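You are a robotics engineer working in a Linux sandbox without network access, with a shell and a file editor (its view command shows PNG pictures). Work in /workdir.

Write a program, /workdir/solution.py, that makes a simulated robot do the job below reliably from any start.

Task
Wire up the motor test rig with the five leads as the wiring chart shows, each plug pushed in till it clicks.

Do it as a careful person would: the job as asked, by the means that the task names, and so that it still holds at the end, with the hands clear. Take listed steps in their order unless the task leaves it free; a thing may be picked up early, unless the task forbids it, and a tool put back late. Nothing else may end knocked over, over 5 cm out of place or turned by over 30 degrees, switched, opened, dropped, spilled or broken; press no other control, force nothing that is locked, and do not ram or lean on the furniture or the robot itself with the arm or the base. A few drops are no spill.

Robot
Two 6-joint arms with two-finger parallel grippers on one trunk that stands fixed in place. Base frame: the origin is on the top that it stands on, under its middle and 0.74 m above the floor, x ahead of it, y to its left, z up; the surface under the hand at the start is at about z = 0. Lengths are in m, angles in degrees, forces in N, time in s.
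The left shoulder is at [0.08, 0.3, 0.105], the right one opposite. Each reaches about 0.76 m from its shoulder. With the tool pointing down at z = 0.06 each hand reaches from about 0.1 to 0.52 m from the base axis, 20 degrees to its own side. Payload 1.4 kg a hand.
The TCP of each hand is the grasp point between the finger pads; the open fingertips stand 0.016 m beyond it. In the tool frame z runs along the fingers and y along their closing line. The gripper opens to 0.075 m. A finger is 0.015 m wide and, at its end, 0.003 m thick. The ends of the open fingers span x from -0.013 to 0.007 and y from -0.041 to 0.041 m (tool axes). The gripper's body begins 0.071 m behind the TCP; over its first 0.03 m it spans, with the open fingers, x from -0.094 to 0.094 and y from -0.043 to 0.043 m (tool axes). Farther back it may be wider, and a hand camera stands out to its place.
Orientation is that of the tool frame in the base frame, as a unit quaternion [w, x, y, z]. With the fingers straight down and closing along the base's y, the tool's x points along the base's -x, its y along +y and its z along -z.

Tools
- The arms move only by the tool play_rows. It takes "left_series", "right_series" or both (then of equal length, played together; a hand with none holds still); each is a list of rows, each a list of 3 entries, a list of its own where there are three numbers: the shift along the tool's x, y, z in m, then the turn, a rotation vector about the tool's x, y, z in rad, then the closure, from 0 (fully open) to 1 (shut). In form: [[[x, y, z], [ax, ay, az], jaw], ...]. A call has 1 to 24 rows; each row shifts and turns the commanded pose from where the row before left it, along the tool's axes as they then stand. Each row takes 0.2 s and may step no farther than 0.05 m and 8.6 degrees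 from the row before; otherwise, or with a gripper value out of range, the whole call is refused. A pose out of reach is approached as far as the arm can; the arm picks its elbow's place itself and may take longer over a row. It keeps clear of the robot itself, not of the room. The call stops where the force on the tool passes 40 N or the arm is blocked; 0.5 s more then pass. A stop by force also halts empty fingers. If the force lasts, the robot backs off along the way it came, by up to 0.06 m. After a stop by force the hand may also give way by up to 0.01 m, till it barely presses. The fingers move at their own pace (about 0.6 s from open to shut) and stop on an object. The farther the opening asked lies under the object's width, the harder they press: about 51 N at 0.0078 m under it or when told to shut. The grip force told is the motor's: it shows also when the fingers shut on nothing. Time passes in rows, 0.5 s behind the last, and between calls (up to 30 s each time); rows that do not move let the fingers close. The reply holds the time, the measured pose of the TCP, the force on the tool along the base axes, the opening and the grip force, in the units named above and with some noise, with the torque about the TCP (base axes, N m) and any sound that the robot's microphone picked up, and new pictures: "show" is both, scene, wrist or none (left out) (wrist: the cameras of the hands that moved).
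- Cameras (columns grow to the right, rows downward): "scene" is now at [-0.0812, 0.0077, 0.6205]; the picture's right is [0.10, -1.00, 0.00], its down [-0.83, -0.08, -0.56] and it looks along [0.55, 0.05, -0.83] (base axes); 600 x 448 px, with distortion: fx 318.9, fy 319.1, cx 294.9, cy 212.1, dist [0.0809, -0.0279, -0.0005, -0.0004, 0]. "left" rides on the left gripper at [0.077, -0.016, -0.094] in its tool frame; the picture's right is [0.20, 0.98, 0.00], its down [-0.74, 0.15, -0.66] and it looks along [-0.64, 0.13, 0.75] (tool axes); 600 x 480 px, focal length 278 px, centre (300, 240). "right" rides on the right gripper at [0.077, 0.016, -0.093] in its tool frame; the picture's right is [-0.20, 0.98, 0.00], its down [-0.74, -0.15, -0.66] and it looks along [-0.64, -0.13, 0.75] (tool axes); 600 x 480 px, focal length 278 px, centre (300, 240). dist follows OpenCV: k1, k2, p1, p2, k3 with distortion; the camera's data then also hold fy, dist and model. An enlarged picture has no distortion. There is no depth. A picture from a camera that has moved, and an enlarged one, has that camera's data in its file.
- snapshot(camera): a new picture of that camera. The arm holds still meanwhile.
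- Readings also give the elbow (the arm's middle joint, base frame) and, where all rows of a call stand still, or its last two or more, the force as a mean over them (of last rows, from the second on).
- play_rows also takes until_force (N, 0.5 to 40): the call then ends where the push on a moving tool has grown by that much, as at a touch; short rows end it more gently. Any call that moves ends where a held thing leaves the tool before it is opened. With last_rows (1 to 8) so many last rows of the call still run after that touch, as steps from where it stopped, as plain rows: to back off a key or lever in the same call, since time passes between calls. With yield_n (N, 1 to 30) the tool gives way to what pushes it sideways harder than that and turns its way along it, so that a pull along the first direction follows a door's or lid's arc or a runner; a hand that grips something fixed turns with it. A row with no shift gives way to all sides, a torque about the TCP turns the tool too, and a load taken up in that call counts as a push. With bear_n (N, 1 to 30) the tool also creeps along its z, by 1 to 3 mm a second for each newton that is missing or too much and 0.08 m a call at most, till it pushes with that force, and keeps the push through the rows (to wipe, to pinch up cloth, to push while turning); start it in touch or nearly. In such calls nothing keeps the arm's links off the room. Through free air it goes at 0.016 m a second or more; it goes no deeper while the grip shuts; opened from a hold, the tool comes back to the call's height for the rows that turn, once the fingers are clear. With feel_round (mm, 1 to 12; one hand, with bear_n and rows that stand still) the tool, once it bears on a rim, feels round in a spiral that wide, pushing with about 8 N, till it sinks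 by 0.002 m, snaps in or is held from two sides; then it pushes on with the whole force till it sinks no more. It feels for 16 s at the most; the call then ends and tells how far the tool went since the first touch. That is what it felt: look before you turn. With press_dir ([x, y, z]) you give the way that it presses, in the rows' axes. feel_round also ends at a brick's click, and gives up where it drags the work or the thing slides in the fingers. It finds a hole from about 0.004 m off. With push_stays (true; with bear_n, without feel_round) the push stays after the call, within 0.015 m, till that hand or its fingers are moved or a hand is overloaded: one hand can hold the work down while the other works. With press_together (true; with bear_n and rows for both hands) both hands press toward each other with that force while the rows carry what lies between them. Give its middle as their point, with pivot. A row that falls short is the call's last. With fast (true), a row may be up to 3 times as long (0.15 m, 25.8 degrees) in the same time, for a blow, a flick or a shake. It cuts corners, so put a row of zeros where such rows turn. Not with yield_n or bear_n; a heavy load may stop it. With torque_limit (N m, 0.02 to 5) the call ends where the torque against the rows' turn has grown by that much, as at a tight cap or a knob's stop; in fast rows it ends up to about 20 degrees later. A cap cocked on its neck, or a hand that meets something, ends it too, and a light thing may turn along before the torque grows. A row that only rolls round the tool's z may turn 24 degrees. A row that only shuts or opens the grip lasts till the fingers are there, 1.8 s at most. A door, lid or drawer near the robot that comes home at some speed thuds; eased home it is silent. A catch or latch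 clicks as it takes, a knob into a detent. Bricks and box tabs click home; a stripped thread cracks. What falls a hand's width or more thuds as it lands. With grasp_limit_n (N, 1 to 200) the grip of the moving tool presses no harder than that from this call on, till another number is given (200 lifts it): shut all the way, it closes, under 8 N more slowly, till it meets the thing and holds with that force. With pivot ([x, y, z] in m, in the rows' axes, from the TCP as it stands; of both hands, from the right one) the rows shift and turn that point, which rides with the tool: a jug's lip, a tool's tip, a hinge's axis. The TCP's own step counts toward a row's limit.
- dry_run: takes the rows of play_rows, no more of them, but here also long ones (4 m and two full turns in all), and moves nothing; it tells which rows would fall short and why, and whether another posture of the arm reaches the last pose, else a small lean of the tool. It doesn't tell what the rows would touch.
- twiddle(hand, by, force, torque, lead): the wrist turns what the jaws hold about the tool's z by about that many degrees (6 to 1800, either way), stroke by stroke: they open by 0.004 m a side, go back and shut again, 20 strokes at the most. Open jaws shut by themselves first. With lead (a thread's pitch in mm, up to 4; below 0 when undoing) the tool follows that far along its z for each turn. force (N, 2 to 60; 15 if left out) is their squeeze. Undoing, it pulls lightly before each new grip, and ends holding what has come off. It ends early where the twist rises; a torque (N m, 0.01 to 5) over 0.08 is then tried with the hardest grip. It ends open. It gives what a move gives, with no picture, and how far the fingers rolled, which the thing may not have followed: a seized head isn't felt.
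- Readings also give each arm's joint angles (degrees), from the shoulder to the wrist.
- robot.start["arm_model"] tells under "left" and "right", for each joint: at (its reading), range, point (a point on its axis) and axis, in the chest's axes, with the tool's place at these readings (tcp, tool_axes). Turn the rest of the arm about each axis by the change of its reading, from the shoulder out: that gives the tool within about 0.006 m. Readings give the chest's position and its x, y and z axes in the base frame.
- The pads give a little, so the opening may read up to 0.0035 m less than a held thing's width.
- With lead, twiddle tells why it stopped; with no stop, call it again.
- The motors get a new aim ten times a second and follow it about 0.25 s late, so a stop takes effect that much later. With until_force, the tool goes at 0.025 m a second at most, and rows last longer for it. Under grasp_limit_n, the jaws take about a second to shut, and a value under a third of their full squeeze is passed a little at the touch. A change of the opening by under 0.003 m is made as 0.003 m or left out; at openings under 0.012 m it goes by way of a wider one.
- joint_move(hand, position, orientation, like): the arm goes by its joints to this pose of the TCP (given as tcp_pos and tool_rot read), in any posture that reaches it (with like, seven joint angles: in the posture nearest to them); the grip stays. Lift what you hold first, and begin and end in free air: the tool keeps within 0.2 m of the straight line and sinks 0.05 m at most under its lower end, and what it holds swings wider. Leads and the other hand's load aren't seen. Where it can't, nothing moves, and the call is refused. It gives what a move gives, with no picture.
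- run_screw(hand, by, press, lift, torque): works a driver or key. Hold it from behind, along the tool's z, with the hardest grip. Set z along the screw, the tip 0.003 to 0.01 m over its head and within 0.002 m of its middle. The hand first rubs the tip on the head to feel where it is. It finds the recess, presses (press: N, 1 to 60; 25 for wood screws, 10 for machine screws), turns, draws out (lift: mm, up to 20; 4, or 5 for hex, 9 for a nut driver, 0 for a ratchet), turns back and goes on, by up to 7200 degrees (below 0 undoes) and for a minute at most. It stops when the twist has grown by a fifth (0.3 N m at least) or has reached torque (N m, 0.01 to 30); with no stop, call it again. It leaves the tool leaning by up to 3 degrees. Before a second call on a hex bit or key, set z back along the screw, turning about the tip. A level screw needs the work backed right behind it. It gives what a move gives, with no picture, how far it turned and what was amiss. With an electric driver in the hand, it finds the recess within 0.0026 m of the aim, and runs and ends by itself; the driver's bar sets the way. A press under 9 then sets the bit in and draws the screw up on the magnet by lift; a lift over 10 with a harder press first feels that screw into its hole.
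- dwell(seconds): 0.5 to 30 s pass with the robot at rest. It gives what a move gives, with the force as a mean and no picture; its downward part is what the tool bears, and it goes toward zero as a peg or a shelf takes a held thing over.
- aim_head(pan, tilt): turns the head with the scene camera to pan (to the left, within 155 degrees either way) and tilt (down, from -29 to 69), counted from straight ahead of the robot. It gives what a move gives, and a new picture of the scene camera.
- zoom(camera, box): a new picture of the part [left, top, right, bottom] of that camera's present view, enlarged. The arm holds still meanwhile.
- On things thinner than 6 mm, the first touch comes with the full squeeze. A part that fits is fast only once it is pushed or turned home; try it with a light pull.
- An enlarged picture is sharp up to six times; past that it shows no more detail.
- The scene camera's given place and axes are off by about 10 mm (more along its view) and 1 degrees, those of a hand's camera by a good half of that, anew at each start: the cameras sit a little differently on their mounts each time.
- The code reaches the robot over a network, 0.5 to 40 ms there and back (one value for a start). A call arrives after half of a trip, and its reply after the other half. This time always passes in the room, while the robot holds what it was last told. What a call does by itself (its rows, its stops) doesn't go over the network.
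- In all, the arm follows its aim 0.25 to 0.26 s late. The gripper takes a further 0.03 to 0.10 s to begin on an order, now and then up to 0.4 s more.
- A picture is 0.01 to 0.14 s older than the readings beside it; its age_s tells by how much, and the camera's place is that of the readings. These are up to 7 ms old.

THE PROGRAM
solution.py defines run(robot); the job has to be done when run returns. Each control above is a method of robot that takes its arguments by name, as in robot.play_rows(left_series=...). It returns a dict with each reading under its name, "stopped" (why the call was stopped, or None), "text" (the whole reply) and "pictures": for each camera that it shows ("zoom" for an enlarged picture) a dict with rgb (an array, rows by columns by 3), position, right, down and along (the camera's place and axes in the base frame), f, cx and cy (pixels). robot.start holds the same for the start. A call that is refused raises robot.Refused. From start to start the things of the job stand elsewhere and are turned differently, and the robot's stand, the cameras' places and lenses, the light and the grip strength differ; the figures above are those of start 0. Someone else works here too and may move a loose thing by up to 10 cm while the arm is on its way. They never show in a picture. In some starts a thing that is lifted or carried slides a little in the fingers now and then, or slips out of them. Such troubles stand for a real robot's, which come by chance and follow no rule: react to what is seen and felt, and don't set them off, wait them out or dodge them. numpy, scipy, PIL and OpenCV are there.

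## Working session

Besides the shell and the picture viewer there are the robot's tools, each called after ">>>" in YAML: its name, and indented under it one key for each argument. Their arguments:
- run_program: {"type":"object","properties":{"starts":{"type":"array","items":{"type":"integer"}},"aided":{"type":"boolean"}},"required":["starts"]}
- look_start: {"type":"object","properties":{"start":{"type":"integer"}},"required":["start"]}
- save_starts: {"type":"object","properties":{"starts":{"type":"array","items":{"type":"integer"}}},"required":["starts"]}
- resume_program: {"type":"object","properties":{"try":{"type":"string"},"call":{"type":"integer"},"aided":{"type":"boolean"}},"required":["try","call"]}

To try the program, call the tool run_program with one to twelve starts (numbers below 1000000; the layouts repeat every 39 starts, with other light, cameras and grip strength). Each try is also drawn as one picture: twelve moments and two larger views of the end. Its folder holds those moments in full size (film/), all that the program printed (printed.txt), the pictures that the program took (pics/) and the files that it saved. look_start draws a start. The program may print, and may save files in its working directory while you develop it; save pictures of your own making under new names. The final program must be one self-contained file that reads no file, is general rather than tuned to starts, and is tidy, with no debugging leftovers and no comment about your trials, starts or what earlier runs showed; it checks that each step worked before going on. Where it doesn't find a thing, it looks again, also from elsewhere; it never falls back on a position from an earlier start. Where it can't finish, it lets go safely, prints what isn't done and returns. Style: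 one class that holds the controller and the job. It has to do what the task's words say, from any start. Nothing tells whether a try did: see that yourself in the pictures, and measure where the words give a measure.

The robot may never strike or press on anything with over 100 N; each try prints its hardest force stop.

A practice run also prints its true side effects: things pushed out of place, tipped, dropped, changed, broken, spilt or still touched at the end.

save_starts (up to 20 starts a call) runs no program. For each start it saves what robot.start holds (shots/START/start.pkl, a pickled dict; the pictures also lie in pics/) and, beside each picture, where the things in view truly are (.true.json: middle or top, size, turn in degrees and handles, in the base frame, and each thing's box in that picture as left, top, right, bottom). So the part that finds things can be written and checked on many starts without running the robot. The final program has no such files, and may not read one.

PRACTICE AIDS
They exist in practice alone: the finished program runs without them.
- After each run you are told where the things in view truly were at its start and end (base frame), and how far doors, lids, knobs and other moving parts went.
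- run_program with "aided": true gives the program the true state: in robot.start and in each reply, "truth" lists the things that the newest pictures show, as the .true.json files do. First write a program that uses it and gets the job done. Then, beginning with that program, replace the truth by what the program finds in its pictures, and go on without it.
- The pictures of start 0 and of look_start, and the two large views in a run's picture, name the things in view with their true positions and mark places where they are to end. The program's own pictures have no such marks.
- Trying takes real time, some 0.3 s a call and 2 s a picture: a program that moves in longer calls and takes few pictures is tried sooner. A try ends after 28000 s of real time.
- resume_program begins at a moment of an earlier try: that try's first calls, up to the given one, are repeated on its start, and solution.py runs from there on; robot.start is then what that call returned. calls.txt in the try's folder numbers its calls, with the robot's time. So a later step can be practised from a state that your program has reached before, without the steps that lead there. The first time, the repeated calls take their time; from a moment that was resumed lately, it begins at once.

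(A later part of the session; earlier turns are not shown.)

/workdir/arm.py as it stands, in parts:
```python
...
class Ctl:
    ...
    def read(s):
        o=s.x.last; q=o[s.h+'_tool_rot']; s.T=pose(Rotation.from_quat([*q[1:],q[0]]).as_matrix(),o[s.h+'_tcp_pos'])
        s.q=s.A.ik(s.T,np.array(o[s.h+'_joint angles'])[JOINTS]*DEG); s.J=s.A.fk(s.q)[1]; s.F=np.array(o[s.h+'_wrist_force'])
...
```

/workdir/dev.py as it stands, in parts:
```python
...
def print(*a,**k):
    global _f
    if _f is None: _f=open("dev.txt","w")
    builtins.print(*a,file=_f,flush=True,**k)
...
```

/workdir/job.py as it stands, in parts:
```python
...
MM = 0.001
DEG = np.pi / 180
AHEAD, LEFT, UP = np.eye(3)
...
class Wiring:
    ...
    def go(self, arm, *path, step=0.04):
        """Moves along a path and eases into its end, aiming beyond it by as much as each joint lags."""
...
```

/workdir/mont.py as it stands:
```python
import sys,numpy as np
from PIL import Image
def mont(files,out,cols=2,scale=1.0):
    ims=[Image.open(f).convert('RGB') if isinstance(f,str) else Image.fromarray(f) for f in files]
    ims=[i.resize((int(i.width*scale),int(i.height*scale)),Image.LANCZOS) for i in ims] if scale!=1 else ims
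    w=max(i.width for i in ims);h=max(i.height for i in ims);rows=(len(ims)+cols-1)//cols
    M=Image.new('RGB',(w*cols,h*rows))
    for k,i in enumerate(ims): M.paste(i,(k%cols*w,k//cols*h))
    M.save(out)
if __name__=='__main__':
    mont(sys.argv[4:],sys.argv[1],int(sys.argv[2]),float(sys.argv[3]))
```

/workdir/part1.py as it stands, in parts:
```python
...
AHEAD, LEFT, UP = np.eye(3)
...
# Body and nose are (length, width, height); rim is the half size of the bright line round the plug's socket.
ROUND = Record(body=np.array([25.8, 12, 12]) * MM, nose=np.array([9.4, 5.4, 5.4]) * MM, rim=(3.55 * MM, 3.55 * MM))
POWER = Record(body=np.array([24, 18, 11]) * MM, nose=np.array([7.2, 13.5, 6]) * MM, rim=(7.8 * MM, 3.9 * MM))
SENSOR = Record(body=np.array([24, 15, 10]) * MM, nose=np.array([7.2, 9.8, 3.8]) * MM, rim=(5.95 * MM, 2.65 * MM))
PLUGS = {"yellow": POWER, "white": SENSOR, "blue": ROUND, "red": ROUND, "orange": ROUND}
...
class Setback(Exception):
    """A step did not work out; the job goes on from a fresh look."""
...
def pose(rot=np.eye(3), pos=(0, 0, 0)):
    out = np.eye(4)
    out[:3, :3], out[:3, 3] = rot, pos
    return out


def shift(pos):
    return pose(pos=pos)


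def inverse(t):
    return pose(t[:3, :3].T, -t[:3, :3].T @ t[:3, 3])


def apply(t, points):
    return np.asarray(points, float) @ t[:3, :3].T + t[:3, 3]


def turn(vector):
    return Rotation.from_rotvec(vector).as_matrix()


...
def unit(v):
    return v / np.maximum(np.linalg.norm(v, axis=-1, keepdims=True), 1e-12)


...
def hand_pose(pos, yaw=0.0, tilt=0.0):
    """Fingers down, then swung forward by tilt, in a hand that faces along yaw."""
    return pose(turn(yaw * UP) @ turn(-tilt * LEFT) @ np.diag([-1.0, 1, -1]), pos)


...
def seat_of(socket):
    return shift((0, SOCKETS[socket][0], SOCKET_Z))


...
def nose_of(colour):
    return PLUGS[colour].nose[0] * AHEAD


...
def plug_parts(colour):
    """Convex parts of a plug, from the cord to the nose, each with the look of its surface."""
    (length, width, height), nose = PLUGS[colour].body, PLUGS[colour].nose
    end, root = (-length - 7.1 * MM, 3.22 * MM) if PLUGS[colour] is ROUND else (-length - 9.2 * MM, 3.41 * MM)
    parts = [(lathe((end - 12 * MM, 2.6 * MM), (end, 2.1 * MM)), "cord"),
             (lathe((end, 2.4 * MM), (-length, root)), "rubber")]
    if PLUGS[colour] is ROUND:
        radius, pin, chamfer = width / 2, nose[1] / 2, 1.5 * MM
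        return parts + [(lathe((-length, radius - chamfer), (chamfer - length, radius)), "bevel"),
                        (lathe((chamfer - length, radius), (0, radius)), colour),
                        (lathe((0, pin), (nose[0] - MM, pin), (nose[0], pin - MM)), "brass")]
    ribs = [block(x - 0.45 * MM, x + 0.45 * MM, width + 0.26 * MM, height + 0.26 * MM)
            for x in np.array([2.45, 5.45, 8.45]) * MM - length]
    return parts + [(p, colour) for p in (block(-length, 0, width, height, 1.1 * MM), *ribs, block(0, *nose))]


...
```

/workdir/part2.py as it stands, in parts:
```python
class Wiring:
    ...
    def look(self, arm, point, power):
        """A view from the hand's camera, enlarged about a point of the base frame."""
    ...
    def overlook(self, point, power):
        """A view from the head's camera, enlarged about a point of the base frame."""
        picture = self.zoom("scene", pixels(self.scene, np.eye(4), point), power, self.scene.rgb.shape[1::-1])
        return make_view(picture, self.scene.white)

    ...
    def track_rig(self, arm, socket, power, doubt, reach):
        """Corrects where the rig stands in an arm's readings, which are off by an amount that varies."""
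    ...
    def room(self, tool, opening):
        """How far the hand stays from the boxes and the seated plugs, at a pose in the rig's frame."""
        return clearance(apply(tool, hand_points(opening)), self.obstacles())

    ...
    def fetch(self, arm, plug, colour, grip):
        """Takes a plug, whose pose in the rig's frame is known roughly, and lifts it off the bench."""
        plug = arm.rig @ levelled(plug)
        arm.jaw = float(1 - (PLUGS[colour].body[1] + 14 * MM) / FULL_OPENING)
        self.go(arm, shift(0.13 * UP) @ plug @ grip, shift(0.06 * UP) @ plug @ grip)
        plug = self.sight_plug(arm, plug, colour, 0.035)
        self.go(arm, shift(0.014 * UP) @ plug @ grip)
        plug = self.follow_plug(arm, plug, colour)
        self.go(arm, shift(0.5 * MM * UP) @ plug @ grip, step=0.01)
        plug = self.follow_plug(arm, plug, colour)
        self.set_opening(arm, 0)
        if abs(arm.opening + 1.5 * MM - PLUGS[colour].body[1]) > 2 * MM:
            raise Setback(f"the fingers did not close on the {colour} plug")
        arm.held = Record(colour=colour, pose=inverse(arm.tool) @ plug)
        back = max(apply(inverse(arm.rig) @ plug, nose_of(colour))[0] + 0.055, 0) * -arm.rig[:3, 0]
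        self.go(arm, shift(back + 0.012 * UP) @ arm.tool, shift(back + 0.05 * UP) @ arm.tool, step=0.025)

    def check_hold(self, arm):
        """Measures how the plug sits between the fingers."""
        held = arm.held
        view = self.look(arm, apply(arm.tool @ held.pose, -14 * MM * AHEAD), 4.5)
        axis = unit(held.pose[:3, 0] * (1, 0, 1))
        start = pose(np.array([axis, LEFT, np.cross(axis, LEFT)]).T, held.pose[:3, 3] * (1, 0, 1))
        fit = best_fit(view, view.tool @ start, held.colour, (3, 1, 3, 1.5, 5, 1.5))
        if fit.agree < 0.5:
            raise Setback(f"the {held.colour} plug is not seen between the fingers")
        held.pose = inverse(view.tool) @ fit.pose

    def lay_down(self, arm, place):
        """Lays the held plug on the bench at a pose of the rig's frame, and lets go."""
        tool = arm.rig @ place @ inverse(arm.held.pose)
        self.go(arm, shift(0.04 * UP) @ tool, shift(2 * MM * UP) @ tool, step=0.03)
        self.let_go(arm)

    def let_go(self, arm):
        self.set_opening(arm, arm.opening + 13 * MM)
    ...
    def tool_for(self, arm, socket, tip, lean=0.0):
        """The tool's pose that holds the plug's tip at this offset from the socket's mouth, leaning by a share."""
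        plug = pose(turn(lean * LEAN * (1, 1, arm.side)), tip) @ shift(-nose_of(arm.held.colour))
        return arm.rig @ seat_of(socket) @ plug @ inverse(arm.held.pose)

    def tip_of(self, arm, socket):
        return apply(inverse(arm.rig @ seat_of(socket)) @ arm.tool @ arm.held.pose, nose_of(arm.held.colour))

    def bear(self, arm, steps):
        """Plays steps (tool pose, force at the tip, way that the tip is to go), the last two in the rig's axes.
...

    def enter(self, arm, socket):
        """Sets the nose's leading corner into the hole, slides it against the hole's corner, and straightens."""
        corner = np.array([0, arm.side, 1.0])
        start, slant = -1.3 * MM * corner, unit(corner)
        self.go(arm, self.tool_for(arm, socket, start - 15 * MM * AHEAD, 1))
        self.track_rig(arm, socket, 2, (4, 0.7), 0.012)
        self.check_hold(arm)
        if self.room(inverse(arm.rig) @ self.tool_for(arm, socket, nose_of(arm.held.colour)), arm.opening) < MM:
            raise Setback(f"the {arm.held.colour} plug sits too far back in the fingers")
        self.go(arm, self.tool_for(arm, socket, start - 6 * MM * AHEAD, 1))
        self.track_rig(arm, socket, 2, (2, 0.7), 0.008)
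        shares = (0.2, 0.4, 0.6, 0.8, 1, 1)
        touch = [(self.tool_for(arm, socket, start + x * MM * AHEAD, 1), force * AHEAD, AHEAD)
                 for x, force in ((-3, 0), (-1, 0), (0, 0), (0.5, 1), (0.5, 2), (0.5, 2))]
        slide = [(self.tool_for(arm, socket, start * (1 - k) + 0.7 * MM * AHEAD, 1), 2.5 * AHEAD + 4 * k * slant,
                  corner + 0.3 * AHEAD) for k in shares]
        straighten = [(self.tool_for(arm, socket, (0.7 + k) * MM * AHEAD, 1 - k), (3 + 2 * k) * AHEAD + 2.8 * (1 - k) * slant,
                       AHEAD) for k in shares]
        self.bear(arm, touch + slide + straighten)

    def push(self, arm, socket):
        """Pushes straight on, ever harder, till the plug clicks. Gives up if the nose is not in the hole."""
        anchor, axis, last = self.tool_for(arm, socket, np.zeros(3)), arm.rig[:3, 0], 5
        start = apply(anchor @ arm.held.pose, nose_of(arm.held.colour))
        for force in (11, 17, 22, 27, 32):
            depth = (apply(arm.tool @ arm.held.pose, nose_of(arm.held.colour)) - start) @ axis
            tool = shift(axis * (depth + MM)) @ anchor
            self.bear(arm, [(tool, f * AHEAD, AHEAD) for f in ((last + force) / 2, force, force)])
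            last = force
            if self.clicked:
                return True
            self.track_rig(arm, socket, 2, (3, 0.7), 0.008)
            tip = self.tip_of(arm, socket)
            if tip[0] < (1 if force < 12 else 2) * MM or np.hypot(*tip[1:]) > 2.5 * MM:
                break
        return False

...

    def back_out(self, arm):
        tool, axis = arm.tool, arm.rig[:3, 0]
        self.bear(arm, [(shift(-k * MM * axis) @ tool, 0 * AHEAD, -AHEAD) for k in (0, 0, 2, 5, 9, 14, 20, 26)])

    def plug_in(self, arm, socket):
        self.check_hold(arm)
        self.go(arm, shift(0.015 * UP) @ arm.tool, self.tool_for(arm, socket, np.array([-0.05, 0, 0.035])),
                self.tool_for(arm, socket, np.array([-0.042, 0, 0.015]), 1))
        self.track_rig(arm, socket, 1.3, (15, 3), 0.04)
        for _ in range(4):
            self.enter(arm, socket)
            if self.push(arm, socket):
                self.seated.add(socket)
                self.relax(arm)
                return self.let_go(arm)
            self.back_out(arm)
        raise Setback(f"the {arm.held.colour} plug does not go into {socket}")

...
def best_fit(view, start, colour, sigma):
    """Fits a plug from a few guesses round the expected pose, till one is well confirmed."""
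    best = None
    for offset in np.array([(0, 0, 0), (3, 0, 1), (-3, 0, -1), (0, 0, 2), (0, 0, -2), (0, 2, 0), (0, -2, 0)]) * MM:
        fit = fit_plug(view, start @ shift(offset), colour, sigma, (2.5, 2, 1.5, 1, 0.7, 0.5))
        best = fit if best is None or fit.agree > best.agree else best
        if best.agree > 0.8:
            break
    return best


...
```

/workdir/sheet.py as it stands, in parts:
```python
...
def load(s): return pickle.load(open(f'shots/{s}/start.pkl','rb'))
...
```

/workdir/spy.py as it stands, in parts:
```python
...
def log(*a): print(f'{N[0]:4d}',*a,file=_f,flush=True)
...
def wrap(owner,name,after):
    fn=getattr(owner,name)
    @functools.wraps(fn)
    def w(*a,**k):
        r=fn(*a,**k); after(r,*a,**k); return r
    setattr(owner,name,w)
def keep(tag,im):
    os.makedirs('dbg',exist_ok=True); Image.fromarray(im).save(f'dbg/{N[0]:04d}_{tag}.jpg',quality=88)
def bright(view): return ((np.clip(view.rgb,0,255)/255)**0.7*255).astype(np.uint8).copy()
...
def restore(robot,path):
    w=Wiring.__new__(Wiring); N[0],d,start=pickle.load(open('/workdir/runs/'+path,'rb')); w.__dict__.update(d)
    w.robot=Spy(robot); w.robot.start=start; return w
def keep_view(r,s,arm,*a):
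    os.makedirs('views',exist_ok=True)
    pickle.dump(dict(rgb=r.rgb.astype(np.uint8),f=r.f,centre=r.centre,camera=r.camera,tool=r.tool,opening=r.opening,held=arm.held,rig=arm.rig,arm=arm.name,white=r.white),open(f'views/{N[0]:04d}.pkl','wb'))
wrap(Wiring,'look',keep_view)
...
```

```bash
cd /workdir && python3 - <<'E'
s=open('part2.py').read()
s=s.replace("(3, 1, 3, 1.5, 5, 1.5))\n        if fit.agree < 0.5:","(3, 0.5, 3, 0.7, 4, 0.7))\n        if fit.agree < 0.5:")
s=s.replace("if best.agree > 0.8:","if best.agree > 0.9:")
open('part2.py','w').write(s)
E
cat part1.py part2.py > job.py
cat > solution.py <<'E'
import sys; sys.path.insert(0,'/workdir')
from spy import *
def run(robot):
    w=restore(robot,'025_start0/state_39.pkl'); arm=w.arms[0]
    try: w.plug_in(arm,'tester SENSOR')
    except Setback as e: log(e)
    w.overlook(apply(w.rig,(-0.0,-0.06,0.03)),6)
E
```

```text
(no output)
```

>>> resume_program:
  try: "runs/025_start0"
  call: 39
  aided: true

```text
start 0: the program ran to its end; ended at 88 s after 40 calls; force stops 0; side effects: rig white lead a is still touched; picture: runs/028_start0/film.png
truly, at the start (base frame, m): yellow lead middle [0.213, 0.294, 0.003]; yellow plug middle [0.311, 0.276, 0.006], turned -115.0 degrees; yellow plug middle [0.288, 0.229, 0.006], turned -115.0 degrees; orange lead middle [0.239, 0.114, 0.003]; orange plug middle [0.341, 0.141, 0.006], turned -83.0 degrees; orange plug middle [0.328, 0.093, 0.006], turned -87.0 degrees; white lead middle [0.252, 0.032, 0.003]; white plug middle [0.35, 0.04, 0.005], turned -101.0 degrees; white plug middle [0.344, -0.008, 0.005], turned -98.0 degrees; blue lead middle [0.233, -0.132, 0.003]; blue plug middle [0.314, -0.073, 0.006], turned -68.0 degrees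; blue plug middle [0.333, -0.121, 0.006], turned -68.0 degrees; red lead middle [0.248, -0.228, 0.003]; red plug middle [0.339, -0.187, 0.006], turned -80.0 degrees; red plug middle [0.347, -0.238, 0.006], turned -80.0 degrees; scrap tray middle [0.357, -0.42, 0.015], turned -90.0 degrees
truly, at the end (base frame, m): yellow lead middle [0.213, 0.294, 0.003]; yellow plug middle [0.311, 0.276, 0.006], turned -115.0 degrees; yellow plug middle [0.288, 0.229, 0.006], turned -115.0 degrees; orange lead middle [0.239, 0.114, 0.003]; orange plug middle [0.341, 0.141, 0.006], turned -83.0 degrees; orange plug middle [0.328, 0.093, 0.006], turned -87.0 degrees; white lead middle [0.252, 0.001, 0.01]; white plug middle [0.352, 0.011, 0.031], turned -90.0 degrees; white plug middle [0.342, -0.009, 0.005], turned -81.0 degrees; blue lead middle [0.233, -0.132, 0.003]; blue plug middle [0.314, -0.073, 0.006], turned -68.0 degrees; blue plug middle [0.333, -0.121, 0.006], turned -68.0 degrees; red lead middle [0.248, -0.228, 0.003]; red plug middle [0.339, -0.187, 0.006], turned -80.0 degrees; red plug middle [0.347, -0.238, 0.006], turned -80.0 degrees; wheel nut middle [0.347, -0.6, 0.094], turned -90.0 degrees
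```

```bash
cd /workdir && cut -c1-170 runs/028_start0/dev.txt | head -70
```

```text
  39 PLUG IN left tester SENSOR
  39 STATE 
  40     plug white 0.98 [320.2  41.   44.4][ -1.    2.9 -14.5] in grip [ 0.6 -1.  -3.1][-0.4 -0.5 -2.1]
  41   go left [311.2  12.5  67. ] miss [ 2.8 -2.8  0.9 -0.8 -0.8 -0. ] F [-1.9  2.3  0. ] w 13.8
  42     rig [390.7  71.3  -5.6][-1.   0.5 -1.4] rims mAmBmStAtBtCtPtS labels mAmBmStAtBtPtS
  42    tip tester SENSOR [-43.82, -6.26, 17.27] [-1.1  5.1 -4.2] F [-1.9  2.3  0. ]
  43   go left [343.   13.3  49.5] miss [-1.8  0.8  0.4  0.1  0.3  0. ] F [-1.5  2.1 -1.1] w 13.8
  44     rig [391.   72.2  -4.5][-0.8  0.7 -0.7] rims tAtBtS labels tAtBtS
  44    tip tester SENSOR [-18.15, -0.98, -1.96] [-0.3  6.1 -4.7] F [-1.5  2.1 -1.1]
  45     plug white 0.99 [364.4  11.9  31.1][-1.   6.8 -5.3] in grip [ 0.3 -1.  -3.1][-0.2 -0.5 -2. ]
  46   go left [353.5  13.3  50.2] miss [ 0.4  1.   1.   0.2  0.  -0.3] F [-1.9  2.6 -0.7] w 13.8
  47     rig [391.   72.5  -4.3][-0.7  1.2 -0.7] rims tAtBtC labels tAtBtS
  47    tip tester SENSOR [-5.94, -0.61, -0.55] [-0.1  5.6 -4.3] F [-1.9  2.6 -0.7]
  50     rig [392.8  72.8  -3.5][-0.8  1.1 -0.2] rims tAtBtC labels tBtS
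  50    tip tester SENSOR [-2.82, 4.24, -3.97] [ 1.1  1.6 -0.3] F [-8.8  0.9  0.2]
  50 PUSH tester SENSOR False F [-8.8  0.9  0.2]
  52   go left [347.3  13.6  51.8] miss [-0.3  0.7 -1.  -0.  -0.2  0.4] F [-1.6  2.9 -0.7] w 13.8
  53     rig [390.9  72.5  -4.2][-0.7  1.2 -0.5] rims tAtBtCtS labels tAtBtS
  53    tip tester SENSOR [-12.91, -0.08, -1.27] [-0.4  5.7 -3.3] F [-1.6  2.9 -0.7]
  54     plug white 0.98 [370.   12.7  32.2][-1.1  7.  -3.7] in grip [ 0.3 -0.9 -3.1][-0.3 -0.5 -1.8]
  55   go left [354.   13.4  50.8] miss [ 0.3 -0.5  0.  -0.1  0.3  0. ] F [-0.8  1.8 -0.4] w 13.8
  56     rig [390.7  72.6  -4.1][-0.7  1.4 -0.7] rims tAtBtCtS labels tBtS
  56    tip tester SENSOR [-5.57, -1.99, -1.63] [-0.3  6.1 -3.8] F [-0.8  1.8 -0.4]
  59     rig [393.3  73.   -3.6][-0.7  1.  -0.1] rims tAtB labels tBtS
  59    tip tester SENSOR [-3.33, 5.38, -3.0] [ 1.   2.  -0.5] F [-10.1   1.5   0.3]
  59 PUSH tester SENSOR False F [-10.1   1.5   0.3]
  61   go left [347.7  13.8  51.5] miss [-0.5 -0.2 -0.5 -0.2 -0.2  0.2] F [-1.9  2.5  0. ] w 13.8
  62     rig [390.6  72.3  -4.4][-0.8  1.4 -0.7] rims tAtBtCtS labels tAtBtS
  62    tip tester SENSOR [-12.38, -0.92, -0.92] [-0.4  5.4 -3.4] F [-1.9  2.5  0. ]
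  63     plug white 0.97 [370.   12.1  32.2][-1.3  6.9 -4.1] in grip [ 0.2 -0.8 -3. ][-0.4 -0.4 -1.6]
  64   go left [353.9  13.4  50.7] miss [-0.8 -0.4  0.2  0.1 -0.1  0.1] F [-2.3  1.1 -0.5] w 13.8
  65     rig [390.5  72.5  -4.3][-0.8  1.5 -0.7] rims tAtBtCtS labels tBtS
  65    tip tester SENSOR [-6.71, -1.87, -1.33] [-0.1  5.8 -3.9] F [-2.3  1.1 -0.5]
  68     rig [393.   72.8  -3.6][-0.7  1.1 -0.2] rims tAtBtC labels tBtS
  68    tip tester SENSOR [-3.07, 4.1, -2.79] [ 0.8  2.3 -0.4] F [-8.2  0.1  0. ]
  68 PUSH tester SENSOR False F [-8.2  0.1  0. ]
  70   go left [347.5  13.6  51.5] miss [-0.2 -0.4 -0.2 -0.1  0.2 -0.1] F [-1.4  2.3 -0.7] w 13.8
  71     rig [390.5  72.4  -4.3][-0.8  1.5 -0.6] rims tAtBtCtS labels tAtBtS
  71    tip tester SENSOR [-12.63, -1.49, -0.98] [-0.3  5.7 -3.7] F [-1.4  2.3 -0.7]
  72     plug white 0.98 [370.1  11.6  32.5][-1.   7.3 -4.2] in grip [ 0.2 -0.8 -3. ][-0.4 -0.4 -1.4]
  73   go left [354.1  13.5  50.9] miss [-0.6  0.7 -0.5 -0.1  0.3 -0.2] F [-2.1  2.1 -0.7] w 13.8
  74     rig [390.4  72.3  -3.8][-0.9  1.5 -0.8] rims tAtBtCtS labels tAtBtS
  74    tip tester SENSOR [-6.37, -0.7, -2.68] [-0.1  6.3 -4. ] F [-2.1  2.1 -0.7]
  77     rig [393.4  73.2  -3.6][-0.6  0.9 -0.1] rims tAtBtC labels tBtS
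  77    tip tester SENSOR [-3.5, 0.69, -1.0] [-0.2  1.9 -0.8] F [-8.8 -0.6  0.6]
  77 PUSH tester SENSOR False F [-8.8 -0.6  0.6]
  78 the white plug does not go into tester SENSOR
```

```bash
cd /workdir && cat >> spy.py <<'E'
def truth(w,*names):
    o=w.robot.snapshot(camera='scene'); o2=w.robot.snapshot(camera='left')
    seen=[]
    for r in (o,o2):
        T=r['truth']; T=T if isinstance(T,list) else sum(T.values(),[])
        for t in T:
            s=str({k:t[k] for k in t if k in('name','centre','size','yaw','tilt','foot_top_z','top','middle')})
            if any(n in t['name'] for n in names) and s not in seen: seen.append(s); log('   TRUTH',s)
E
cat > solution.py <<'E'
import sys; sys.path.insert(0,'/workdir')
from spy import *
def run(robot):
    w=restore(robot,'025_start0/state_39.pkl'); arm=w.arms[0]; S='tester SENSOR'
    w.check_hold(arm)
    w.go(arm, shift(0.015 * UP) @ arm.tool, w.tool_for(arm, S, np.array([-0.05, 0, 0.035])),w.tool_for(arm, S, np.array([-0.042, 0, 0.015]), 1))
    w.track_rig(arm, S, 1.3, (15, 3), 0.04)
    for z in (-6,0):
        w.go(arm,w.tool_for(arm,S,np.array([-12,0,z])*MM)); w.track_rig(arm,S,2,(4,.7),0.012); w.check_hold(arm)
        w.go(arm,w.tool_for(arm,S,np.array([-6,0,z])*MM)); w.track_rig(arm,S,2,(4,.7),0.012); truth(w,'white plug','tester')
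        for x in (-3,0,3,6):
            w.bear(arm,[(w.tool_for(arm,S,np.array([x,0,z])*MM),0*AHEAD,AHEAD)]*2); w.track_rig(arm,S,2,(4,.7),0.012); truth(w,'white plug')
        w.check_hold(arm)
    w.overlook(apply(w.rig,(-0.0,-0.06,0.03)),6)
E
```

```text
(no output)
```

>>> resume_program:
  try: "runs/025_start0"
  call: 39
  aided: true

```text
start 0: the program ran to its end; ended at 60 s after 52 calls; force stops 0; side effects: rig white lead a is still touched; picture: runs/029_start0/film.png
truly, at the start (base frame, m): yellow lead middle [0.213, 0.294, 0.003]; yellow plug middle [0.311, 0.276, 0.006], turned -115.0 degrees; yellow plug middle [0.288, 0.229, 0.006], turned -115.0 degrees; orange lead middle [0.239, 0.114, 0.003]; orange plug middle [0.341, 0.141, 0.006], turned -83.0 degrees; orange plug middle [0.328, 0.093, 0.006], turned -87.0 degrees; white lead middle [0.252, 0.032, 0.003]; white plug middle [0.35, 0.04, 0.005], turned -101.0 degrees; white plug middle [0.344, -0.008, 0.005], turned -98.0 degrees; blue lead middle [0.233, -0.132, 0.003]; blue plug middle [0.314, -0.073, 0.006], turned -68.0 degrees; blue plug middle [0.333, -0.121, 0.006], turned -68.0 degrees; red lead middle [0.248, -0.228, 0.003]; red plug middle [0.339, -0.187, 0.006], turned -80.0 degrees; red plug middle [0.347, -0.238, 0.006], turned -80.0 degrees; scrap tray middle [0.357, -0.42, 0.015], turned -90.0 degrees
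truly, at the end (base frame, m): yellow lead middle [0.213, 0.294, 0.003]; yellow plug middle [0.311, 0.276, 0.006], turned -115.0 degrees; yellow plug middle [0.288, 0.229, 0.006], turned -115.0 degrees; orange lead middle [0.239, 0.114, 0.003]; orange plug middle [0.341, 0.141, 0.006], turned -83.0 degrees; orange plug middle [0.328, 0.093, 0.006], turned -87.0 degrees; white lead middle [0.266, 0.002, 0.012]; white plug middle [0.377, 0.01, 0.036], turned -90.0 degrees; white plug middle [0.343, -0.009, 0.005], turned -77.0 degrees; blue lead middle [0.233, -0.132, 0.003]; blue plug middle [0.314, -0.073, 0.006], turned -68.0 degrees; blue plug middle [0.333, -0.121, 0.006], turned -68.0 degrees; red lead middle [0.248, -0.228, 0.003]; red plug middle [0.339, -0.187, 0.006], turned -80.0 degrees; red plug middle [0.347, -0.238, 0.006], turned -80.0 degrees; wheel nut middle [0.347, -0.6, 0.094], turned -90.0 degrees
```

```bash
cd /workdir && grep -E "tip|TRUTH|plug" runs/029_start0/dev.txt | grep -v "0.34[0-9], -0.00" | cut -c1-190 | head -50
```

```text
  40     plug white 0.97 [320.1  41.   44.3][ -1.    2.9 -14.5] in grip [ 0.6 -1.  -3.1][-0.4 -0.5 -2.1]
  42    tip tester SENSOR [-43.21, -7.35, 18.26] [-1.1  4.7 -4.1] F [-1.9  2.3 -0.1]
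  44    tip tester SENSOR [-15.21, 0.66, -5.91] [-0.5  0.3 -0.8] F [0.1 0.5 0.2]
  45     plug white 0.99 [367.4  13.5  25.3][-0.6  1.2 -1.2] in grip [ 0.4 -1.  -3.1][-0.2 -0.5 -2. ]
  47    tip tester SENSOR [-7.6, 2.26, -7.1] [ 0.1 -0.1 -0.2] F [-1.6  2.6 -0.6]
  49    TRUTH {'name': 'white plug', 'centre': [0.372, 0.013, 0.027], 'size': [0.015, 0.01, 0.032], 'yaw': -90.0, 'tilt': 91, 'foot_top_z': [0.021, 0.032]}
  51    tip tester SENSOR [-2.55, 0.01, -6.86] [ 0.5 -0.5  0.2] F [-0.7  1.5 -0.3]
  53    TRUTH {'name': 'white plug', 'centre': [0.376, 0.011, 0.028], 'size': [0.015, 0.01, 0.032], 'yaw': -90.0, 'tilt': 91, 'foot_top_z': [0.022, 0.033]}
  55    tip tester SENSOR [-2.53, -0.18, -7.3] [ 0.5  0.4 -0.3] F [-2.   1.1 -0.3]
  57    TRUTH {'name': 'white plug', 'centre': [0.376, 0.011, 0.028], 'size': [0.015, 0.01, 0.032], 'yaw': -90.0, 'tilt': 90, 'foot_top_z': [0.023, 0.033]}
  59    tip tester SENSOR [-2.34, 0.28, -7.72] [ 0.4  0.6 -0.4] F [-3.5  3.4 -0.3]
  61    TRUTH {'name': 'white plug', 'centre': [0.376, 0.011, 0.027], 'size': [0.015, 0.01, 0.032], 'yaw': -90.0, 'tilt': 90, 'foot_top_z': [0.022, 0.032]}
  63    tip tester SENSOR [-2.18, -0.35, -8.9] [ 0.7  1.3 -0.8] F [-3.4  3.1 -0.4]
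  65    TRUTH {'name': 'white plug', 'centre': [0.376, 0.011, 0.026], 'size': [0.015, 0.01, 0.032], 'yaw': -90.0, 'tilt': 89, 'foot_top_z': [0.021, 0.032]}
  66     plug white 0.98 [380.3  12.4  24.7][-0.2  3.1 -1.5] in grip [ 0.1 -0.9 -3. ][-0.3 -0.4 -1.9]
  68    tip tester SENSOR [-9.49, 1.55, -3.48] [0.5 0.3 0.2] F [ 2.7 -1.7  0.3]
  69     plug white 0.98 [372.   12.1  29.9][-0.3  1.9 -0.9] in grip [ 0.1 -0.9 -3. ][-0.3 -0.4 -1.9]
  71    tip tester SENSOR [-7.15, -2.56, 0.92] [-0.2  0.1 -0.3] F [-1.  -0.6 -1. ]
  73    TRUTH {'name': 'white plug', 'centre': [0.371, 0.008, 0.035], 'size': [0.015, 0.01, 0.032], 'yaw': -90.0, 'tilt': 91, 'foot_top_z': [0.03, 0.04]}
  75    tip tester SENSOR [-4.51, 1.18, 1.38] [-0.4  0.4 -0.5] F [-0.8  1.2  0.2]
  77    TRUTH {'name': 'white plug', 'centre': [0.375, 0.012, 0.035], 'size': [0.015, 0.01, 0.032], 'yaw': -90.0, 'tilt': 91, 'foot_top_z': [0.03, 0.04]}
  79    tip tester SENSOR [-4.23, -0.02, 1.52] [-0.3  0.6 -0.5] F [-3.9  2.1  0.6]
  81    TRUTH {'name': 'white plug', 'centre': [0.375, 0.011, 0.036], 'size': [0.015, 0.01, 0.032], 'yaw': -90.0, 'tilt': 91, 'foot_top_z': [0.03, 0.041]}
  81    TRUTH {'name': 'white plug', 'centre': [0.376, 0.011, 0.036], 'size': [0.015, 0.01, 0.032], 'yaw': -90.0, 'tilt': 91, 'foot_top_z': [0.03, 0.041]}
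  83    tip tester SENSOR [-3.19, -0.69, 1.61] [ 0.   0.7 -0.7] F [-3.5  1.2  1.2]
  85    TRUTH {'name': 'white plug', 'centre': [0.376, 0.01, 0.036], 'size': [0.015, 0.01, 0.032], 'yaw': -90.0, 'tilt': 91, 'foot_top_z': [0.03, 0.041]}
  87    tip tester SENSOR [-2.71, -1.1, 1.47] [ 0.3  1.1 -1.1] F [-4.6  1.5  1.8]
  89    TRUTH {'name': 'white plug', 'centre': [0.377, 0.01, 0.036], 'size': [0.015, 0.01, 0.032], 'yaw': -90.0, 'tilt': 91, 'foot_top_z': [0.03, 0.041]}
  90     plug white 0.98 [381.6  12.2  33.6][-0.   2.  -0.8] in grip [ 0.2 -0.7 -2.8][-0.4 -0.8 -1.4]
```

```bash
cd /workdir && python3 - <<'E'
import json
d=json.load(open('/workdir/shots/0/pics/000_scene.true.json'))
for k,v in d.items():
    if isinstance(v,list):
        for t in v:
            if not any(c in t['name'] for c in ('lead','plug')): print(str(t)[:260])
E
cat > solution.py <<'E'
import sys; sys.path.insert(0,'/workdir')
from spy import *
def run(robot):
    w=restore(robot,'025_start0/state_39.pkl'); L,R=w.arms
    w.check_hold(L)
    def shot(arm,p,tag): keep(tag,bright(w.look(arm,p,6)))
    # plug turned toward the right hand
    T=pose(turn(-70*DEG*UP),(0.29,0.03,0.11))
    w.go(L,shift(0.02*UP)@L.tool,T@inverse(L.held.pose))
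    for pos,yaw,tilt in (((0.28,-0.06,0.07),90,50),((0.26,-0.05,0.12),60,30)):
        try:
            w.go(R,hand_pose((0.27,-0.25,0.13),45*DEG,30*DEG),hand_pose(pos,yaw*DEG,tilt*DEG)); 
            v=w.look(R,T[:3,3],2); keep('a',bright(v)); shot(R,T[:3,3],'b')
        except Setback as e: log(e)
    w.go(R,hand_pose((0.27,-0.25,0.13),45*DEG,30*DEG))
    w.go(L,hand_pose((0.25,0.15,0.12),0,30*DEG))
    for S in ('motor SENSOR',):
      for yaw,tilt,off in ((0,45,(-0.025,0,-0.015)),(25,40,(-0.025,-0.01,0))):
        w.go(R,R.rig@seat_of(S)@hand_pose((-0.06,0,0.05),0,30*DEG),R.rig@seat_of(S)@hand_pose(off,yaw*DEG,tilt*DEG)); w.track_rig(R,S,1.3,(15,3),0.04); shot(R,(R.rig@seat_of(S))[:3,3],'s')
E
```

```text
{'name': 'scrap tray', 'centre': [0.357, -0.42, 0.015], 'size': [0.12, 0.1, 0.03], 'yaw': -90.0, 'tilt': 0, 'foot_top_z': [0.0, 0.03], 'box': [477, 202, 546, 250]}
```

>>> resume_program:
  try: "runs/025_start0"
  call: 39
  aided: true

```text
start 0: the program ran to its end; ended at 65 s after 16 calls; force stops 0; side effects: rig white lead a is still touched; picture: runs/030_start0/film.png
truly, at the start (base frame, m): yellow lead middle [0.213, 0.294, 0.003]; yellow plug middle [0.311, 0.276, 0.006], turned -115.0 degrees; yellow plug middle [0.288, 0.229, 0.006], turned -115.0 degrees; orange lead middle [0.239, 0.114, 0.003]; orange plug middle [0.341, 0.141, 0.006], turned -83.0 degrees; orange plug middle [0.328, 0.093, 0.006], turned -87.0 degrees; white lead middle [0.252, 0.032, 0.003]; white plug middle [0.35, 0.04, 0.005], turned -101.0 degrees; white plug middle [0.344, -0.008, 0.005], turned -98.0 degrees; blue lead middle [0.233, -0.132, 0.003]; blue plug middle [0.314, -0.073, 0.006], turned -68.0 degrees; blue plug middle [0.333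, -0.121, 0.006], turned -68.0 degrees; red lead middle [0.248, -0.228, 0.003]; red plug middle [0.339, -0.187, 0.006], turned -80.0 degrees; red plug middle [0.347, -0.238, 0.006], turned -80.0 degrees; scrap tray middle [0.357, -0.42, 0.015], turned -90.0 degrees
truly, at the end (base frame, m): yellow lead middle [0.213, 0.294, 0.003]; yellow plug middle [0.311, 0.276, 0.006], turned -115.0 degrees; yellow plug middle [0.288, 0.229, 0.006], turned -115.0 degrees; orange lead middle [0.238, 0.115, 0.003]; orange plug middle [0.34, 0.141, 0.006], turned -85.0 degrees; orange plug middle [0.328, 0.093, 0.006], turned -87.0 degrees; white lead middle [0.205, 0.104, 0.037]; white plug middle [0.273, 0.147, 0.111], turned -90.0 degrees; white plug middle [0.307, 0.025, 0.008], turned -119.0 degrees; blue lead middle [0.233, -0.132, 0.003]; blue plug middle [0.314, -0.073, 0.006], turned -68.0 degrees; blue plug middle [0.333, -0.121, 0.006], turned -68.0 degrees; red lead middle [0.248, -0.228, 0.003]; red plug middle [0.339, -0.187, 0.006], turned -80.0 degrees; red plug middle [0.347, -0.238, 0.006], turned -80.0 degrees; wiring chart middle [0.595, 0.109, 0.133], turned -86.0 degrees
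```

```bash
cd /workdir && python3 mont.py m.png 3 1 runs/030_start0/dbg/*_[abs].jpg; ls runs/030_start0/dbg/
```

```text
0040_plug.jpg
0043_a.jpg
0044_b.jpg
0046_a.jpg
0047_b.jpg
0051_rig.jpg
0052_s.jpg
0054_rig.jpg
0055_s.jpg
```

View /workdir/m.png

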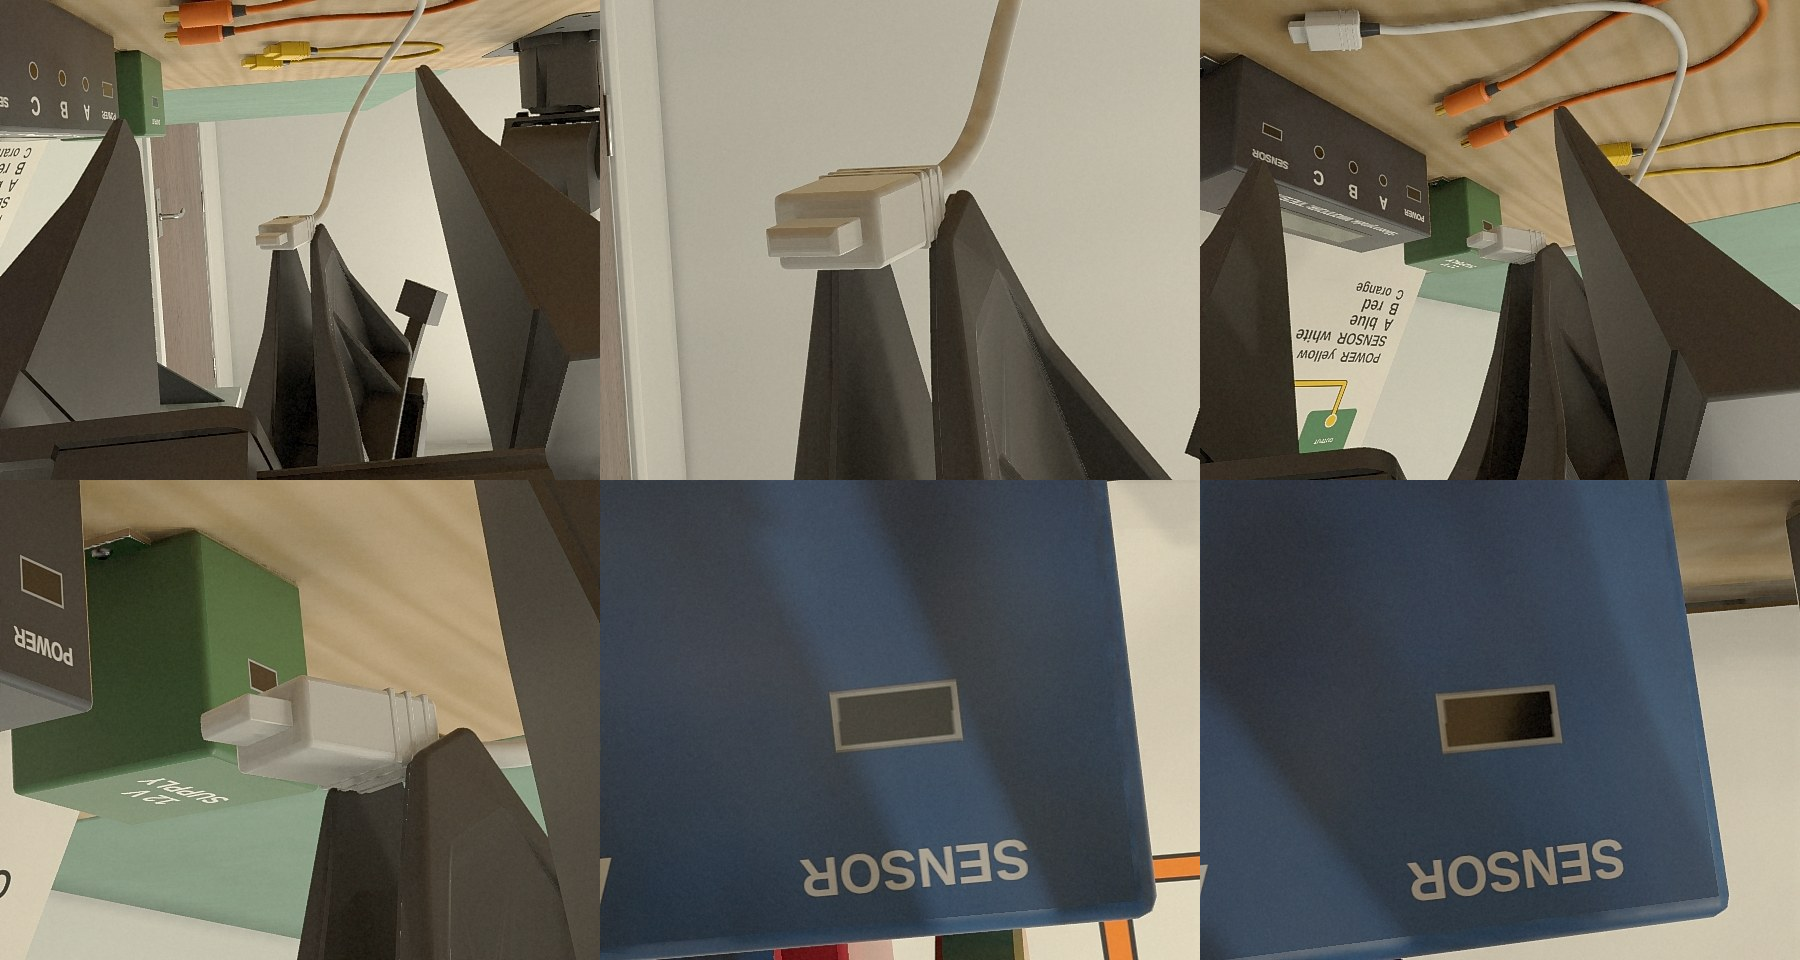

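```bash
cd /workdir && python3 - <<'E'
s=open('part1.py').read()
s=s.replace("nose=np.array([9.4, 5.4, 5.4])","nose=np.array([10, 5.4, 5.4])").replace("nose=np.array([7.2, 13.5, 6])","nose=np.array([8, 13.5, 6])").replace("nose=np.array([7.2, 9.8, 3.8])","nose=np.array([8, 9.8, 3.8])")
s=s.replace('''    (length, width, height), nose = PLUGS[colour].body, PLUGS[colour].nose
    end, root''','''    (length, width, height), nose = PLUGS[colour].body, PLUGS[colour].nose - 0.7 * MM * AHEAD
    end, root''')
open('part1.py','w').write(s)
s=open('part2.py').read()
old=s[s.index('    def check_hold('):s.index('    def lay_down(')]
new='''    def check_hold(self, arm):
        """Measures how the plug sits between the fingers."""
        held = arm.held
        view = self.look(arm, apply(arm.tool @ held.pose, -14 * MM * AHEAD), 4.5)
        axis = unit(held.pose[:3, 0] * (1, 0, 1))
        start = pose(np.array([axis, LEFT, np.cross(axis, LEFT)]).T, (held.pose[:3, 3] - held.deeper) * (1, 0, 1))
        fit = best_fit(view, view.tool @ start, held.colour, (3, 0.5, 3, 0.7, 4, 0.7))
        if fit.agree < 0.5:
            raise Setback(f"the {held.colour} plug is not seen between the fingers")
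        held.pose = shift(held.deeper) @ inverse(view.tool) @ fit.pose

    def deepen(self, arm, by):
        """Takes the held plug to be farther along the camera's line of sight, on which pictures tell little."""
        ray = unit(apply(arm.held.pose, nose_of(arm.held.colour)) - arm.mount[:3, 3])
        arm.held.deeper = arm.held.deeper + by * ray
        arm.held.pose = shift(by * ray) @ arm.held.pose

'''
s=s.replace(old,new)
s=s.replace("arm.held = Record(colour=colour, pose=inverse(arm.tool) @ plug)","arm.held = Record(colour=colour, pose=inverse(arm.tool) @ plug, deeper=np.zeros(3))")
old=s[s.index('    def enter('):s.index('    def push(')]
new='''    def touch(self, arm, socket, start):
        """Sets the leaning nose lightly on the box's face at a spot, and tells whether it came to rest there."""
        self.go(arm, self.tool_for(arm, socket, start - 6 * MM * AHEAD, 1))
        self.track_rig(arm, socket, 2, (2, 0.7), 0.008)
        self.bear(arm, [(self.tool_for(arm, socket, start + x * MM * AHEAD, 1), force * AHEAD, AHEAD)
                        for x, force in ((-3, 0), (-1, 0), (0, 0), (0.5, 1), (0.5, 2), (0.5, 2))])
        self.track_rig(arm, socket, 2, (2, 0.7), 0.008)
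        self.deepen(arm, np.clip(-0.3 * MM - self.tip_of(arm, socket)[0], -4 * MM, 4 * MM))
        return abs(self.tip_of(arm, socket) - start)[1:].max() < 1.3 * MM

    def enter(self, arm, socket):
        """Sets the nose's leading corner into the hole, slides it against the hole's corner, and straightens."""
        corner = np.array([0, arm.side, 1.0])
        start, slant = -1.5 * MM * corner, unit(corner)
        self.go(arm, self.tool_for(arm, socket, start - 15 * MM * AHEAD, 1))
        self.track_rig(arm, socket, 2, (4, 0.7), 0.012)
        self.check_hold(arm)
        if self.room(inverse(arm.rig) @ self.tool_for(arm, socket, nose_of(arm.held.colour)), arm.opening) < MM:
            raise Setback(f"the {arm.held.colour} plug sits too far back in the fingers")
        for _ in range(3):
            if self.touch(arm, socket, start):
                break
            self.back_out(arm, 12)
        else:
            return False
        shares = (0.2, 0.4, 0.6, 0.8, 1, 1)
        start = self.tip_of(arm, socket)
        slide = [(self.tool_for(arm, socket, start * (1 - k) + 0.7 * MM * AHEAD, 1), 2.5 * AHEAD + 4 * k * slant,
                  corner + 0.3 * AHEAD) for k in shares]
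        straighten = [(self.tool_for(arm, socket, (0.7 + k) * MM * AHEAD, 1 - k), (3 + 2 * k) * AHEAD + 2.8 * (1 - k) * slant,
                       AHEAD) for k in shares]
        self.bear(arm, slide + straighten)
        return True

'''
s=s.replace(old,new)
s=s.replace('''    def back_out(self, arm):
        tool, axis = arm.tool, arm.rig[:3, 0]
        self.bear(arm, [(shift(-k * MM * axis) @ tool, 0 * AHEAD, -AHEAD) for k in (0, 0, 2, 5, 9, 14, 20, 26)])''','''    def back_out(self, arm, far=26):
        tool, axis = arm.tool, arm.rig[:3, 0]
        self.bear(arm, [(shift(-k * MM * axis) @ tool, 0 * AHEAD, -AHEAD) for k in (0, 0, 2, 5, 9, 14, 20, 26) if k <= far])''')
s=s.replace('''            self.enter(arm, socket)
            if self.push(arm, socket):''','''            if self.enter(arm, socket) and self.push(arm, socket):''')
open('part2.py','w').write(s)
s=open('spy.py').read()
s=s.replace("w.robot.start=start; return w","w.robot.start=start\n    for a in w.arms:\n        if a.held and not hasattr(a.held,'deeper'): a.held.deeper=np.zeros(3)\n    return w")
s+='''
wrap(Wiring,'touch',lambda r,s,arm,socket,start:log('  TOUCH',r,np.round(s.tip_of(arm,socket)*1e3,2).tolist(),'deeper %.1f'%(1e3*np.linalg.norm(arm.held.deeper)*np.sign(arm.held.deeper[2]))))
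'''
open('spy.py','w').write(s)
E
cat part1.py part2.py > job.py
cat > solution.py <<'E'
import sys; sys.path.insert(0,'/workdir')
from spy import *
def run(robot):
    w=restore(robot,'025_start0/state_39.pkl'); arm=w.arms[0]
    try: w.plug_in(arm,'tester SENSOR')
    except Setback as e: log(e)
    w.overlook(apply(w.rig,(-0.0,-0.06,0.03)),6)
E
```

```text
(no output)
```

>>> resume_program:
  try: "runs/025_start0"
  call: 39
  aided: true

```text
start 0: the program ran to its end; ended at 104 s after 63 calls; force stops 0; side effects: rig white lead a is still touched; picture: runs/031_start0/film.png
truly, at the start (base frame, m): yellow lead middle [0.213, 0.294, 0.003]; yellow plug middle [0.311, 0.276, 0.006], turned -115.0 degrees; yellow plug middle [0.288, 0.229, 0.006], turned -115.0 degrees; orange lead middle [0.239, 0.114, 0.003]; orange plug middle [0.341, 0.141, 0.006], turned -83.0 degrees; orange plug middle [0.328, 0.093, 0.006], turned -87.0 degrees; white lead middle [0.252, 0.032, 0.003]; white plug middle [0.35, 0.04, 0.005], turned -101.0 degrees; white plug middle [0.344, -0.008, 0.005], turned -98.0 degrees; blue lead middle [0.233, -0.132, 0.003]; blue plug middle [0.314, -0.073, 0.006], turned -68.0 degrees; blue plug middle [0.333, -0.121, 0.006], turned -68.0 degrees; red lead middle [0.248, -0.228, 0.003]; red plug middle [0.339, -0.187, 0.006], turned -80.0 degrees; red plug middle [0.347, -0.238, 0.006], turned -80.0 degrees; scrap tray middle [0.357, -0.42, 0.015], turned -90.0 degrees
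truly, at the end (base frame, m): yellow lead middle [0.213, 0.294, 0.003]; yellow plug middle [0.311, 0.276, 0.006], turned -115.0 degrees; yellow plug middle [0.288, 0.229, 0.006], turned -115.0 degrees; orange lead middle [0.239, 0.114, 0.003]; orange plug middle [0.341, 0.141, 0.006], turned -83.0 degrees; orange plug middle [0.328, 0.093, 0.006], turned -87.0 degrees; white lead middle [0.246, 0.0, 0.01]; white plug middle [0.341, 0.012, 0.027], turned -94.0 degrees; white plug middle [0.342, -0.009, 0.005], turned -81.0 degrees; blue lead middle [0.233, -0.132, 0.003]; blue plug middle [0.314, -0.073, 0.006], turned -68.0 degrees; blue plug middle [0.333, -0.121, 0.006], turned -68.0 degrees; red lead middle [0.248, -0.228, 0.003]; red plug middle [0.339, -0.187, 0.006], turned -80.0 degrees; red plug middle [0.347, -0.238, 0.006], turned -80.0 degrees; wheel nut middle [0.347, -0.6, 0.094], turned -90.0 degrees
```

```bash
cd /workdir && grep -E "tip|TOUCH|PUSH|#" runs/031_start0/dev.txt | cut -c1-150 | head -60
```

```text
  42    tip tester SENSOR [-42.79, -6.7, 18.55] [-1.1  4.6 -4.1] F [-1.8  2.3  0. ]
  44    tip tester SENSOR [-18.37, -0.47, -3.26] [-0.5  6.2 -4.8] F [-1.4  2.1 -1.1]
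  47    tip tester SENSOR [-5.84, -0.62, -0.83] [-0.3  5.8 -4.3] F [-1.9  2.7 -0.7]
  49    tip tester SENSOR [-2.39, -2.45, -2.88] [ 0.2  6.3 -4. ] F [-2.8  1.9 -1. ]
  49   TOUCH False [-0.53, -2.37, -3.83] deeper 2.1
  52    tip tester SENSOR [-8.47, 0.12, -8.66] [ 0.8  6.8 -3.8] F [ 0.6  0.  -1.6]
  54    tip tester SENSOR [-0.65, -1.48, -0.84] [-0.2  6.6 -4.1] F [-3.5  2.7 -0.8]
  54   TOUCH True [-0.34, -1.47, -1.0] deeper 2.4
  57    tip tester SENSOR [-0.02, 2.1, -0.92] [ 0.6  1.3 -0.7] F [-10.5  -0.5   0.8]
  57 PUSH tester SENSOR False F [-10.5  -0.5   0.8]
  60    tip tester SENSOR [-12.74, -0.18, -1.08] [-0.3  5.6 -3.6] F [-1.4  1.8 -0.5]
  63    tip tester SENSOR [-4.6, -2.32, -2.89] [ 0.4  5.8 -3.3] F [-2.4  1.6 -1.2]
  65    tip tester SENSOR [-0.97, -0.46, -0.2] [-0.5  6.9 -4.4] F [-3.2  1.6 -1.4]
  65   TOUCH True [-0.38, -0.45, -0.52] deeper 3.1
  68    tip tester SENSOR [1.38, 0.31, -0.13] [-0.   0.9 -0.5] F [-8.3 -0.2 -2.6]
  70    tip tester SENSOR [1.26, 0.0, -0.49] [-0.2  0.9 -0.5] F [-13.9  -0.1  -2.8]
  70 PUSH tester SENSOR False F [-13.9  -0.1  -2.8]
  73    tip tester SENSOR [-12.02, -0.77, 0.11] [-0.3  6.3 -3.8] F [-1.8  2.5 -1.5]
  76    tip tester SENSOR [-5.23, -1.71, -1.16] [-0.5  5.1 -3.6] F [-3.   1.8 -0.8]
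  78    tip tester SENSOR [1.24, -1.98, -1.34] [ 0.1  6.1 -3.7] F [-3.7  1.9  0. ]
  78   TOUCH True [-0.11, -2.02, -0.6] deeper 1.6
  81    tip tester SENSOR [0.5, 0.3, 0.94] [-0.1  1.2 -0.7] F [-9.7 -0.3 -0.8]
  81 PUSH tester SENSOR False F [-9.7 -0.3 -0.8]
  84    tip tester SENSOR [-12.34, -0.45, -0.86] [ 0.2  5.9 -3.2] F [-1.3  2.4 -0.3]
  87    tip tester SENSOR [-4.98, -1.59, -2.73] [ 0.2  5.8 -3.9] F [-1.4  1.  -1.1]
  89    tip tester SENSOR [-0.66, -1.65, 0.34] [-0.7  6.5 -4.2] F [-3.1  1.2 -0.6]
  89   TOUCH False [-0.35, -1.65, 0.17] deeper 1.9
  92    tip tester SENSOR [-6.31, 1.06, -4.49] [ 0.3  6.7 -3.8] F [ 1.9 -1.8  0.1]
  94    tip tester SENSOR [-0.61, 0.12, -2.04] [-0.   6.6 -4. ] F [-3.5  1.8 -1.8]
  94   TOUCH False [-0.34, 0.12, -2.19] deeper 2.2
  97    tip tester SENSOR [-6.93, 3.28, -7.51] [ 0.8  6.7 -3.6] F [ 1.1 -3.   0.2]
  99    tip tester SENSOR [-0.34, -1.55, 0.24] [-0.1  6.1 -4.1] F [-1.8  1.  -0.9]
  99   TOUCH False [-0.3, -1.54, 0.22] deeper 2.3
```

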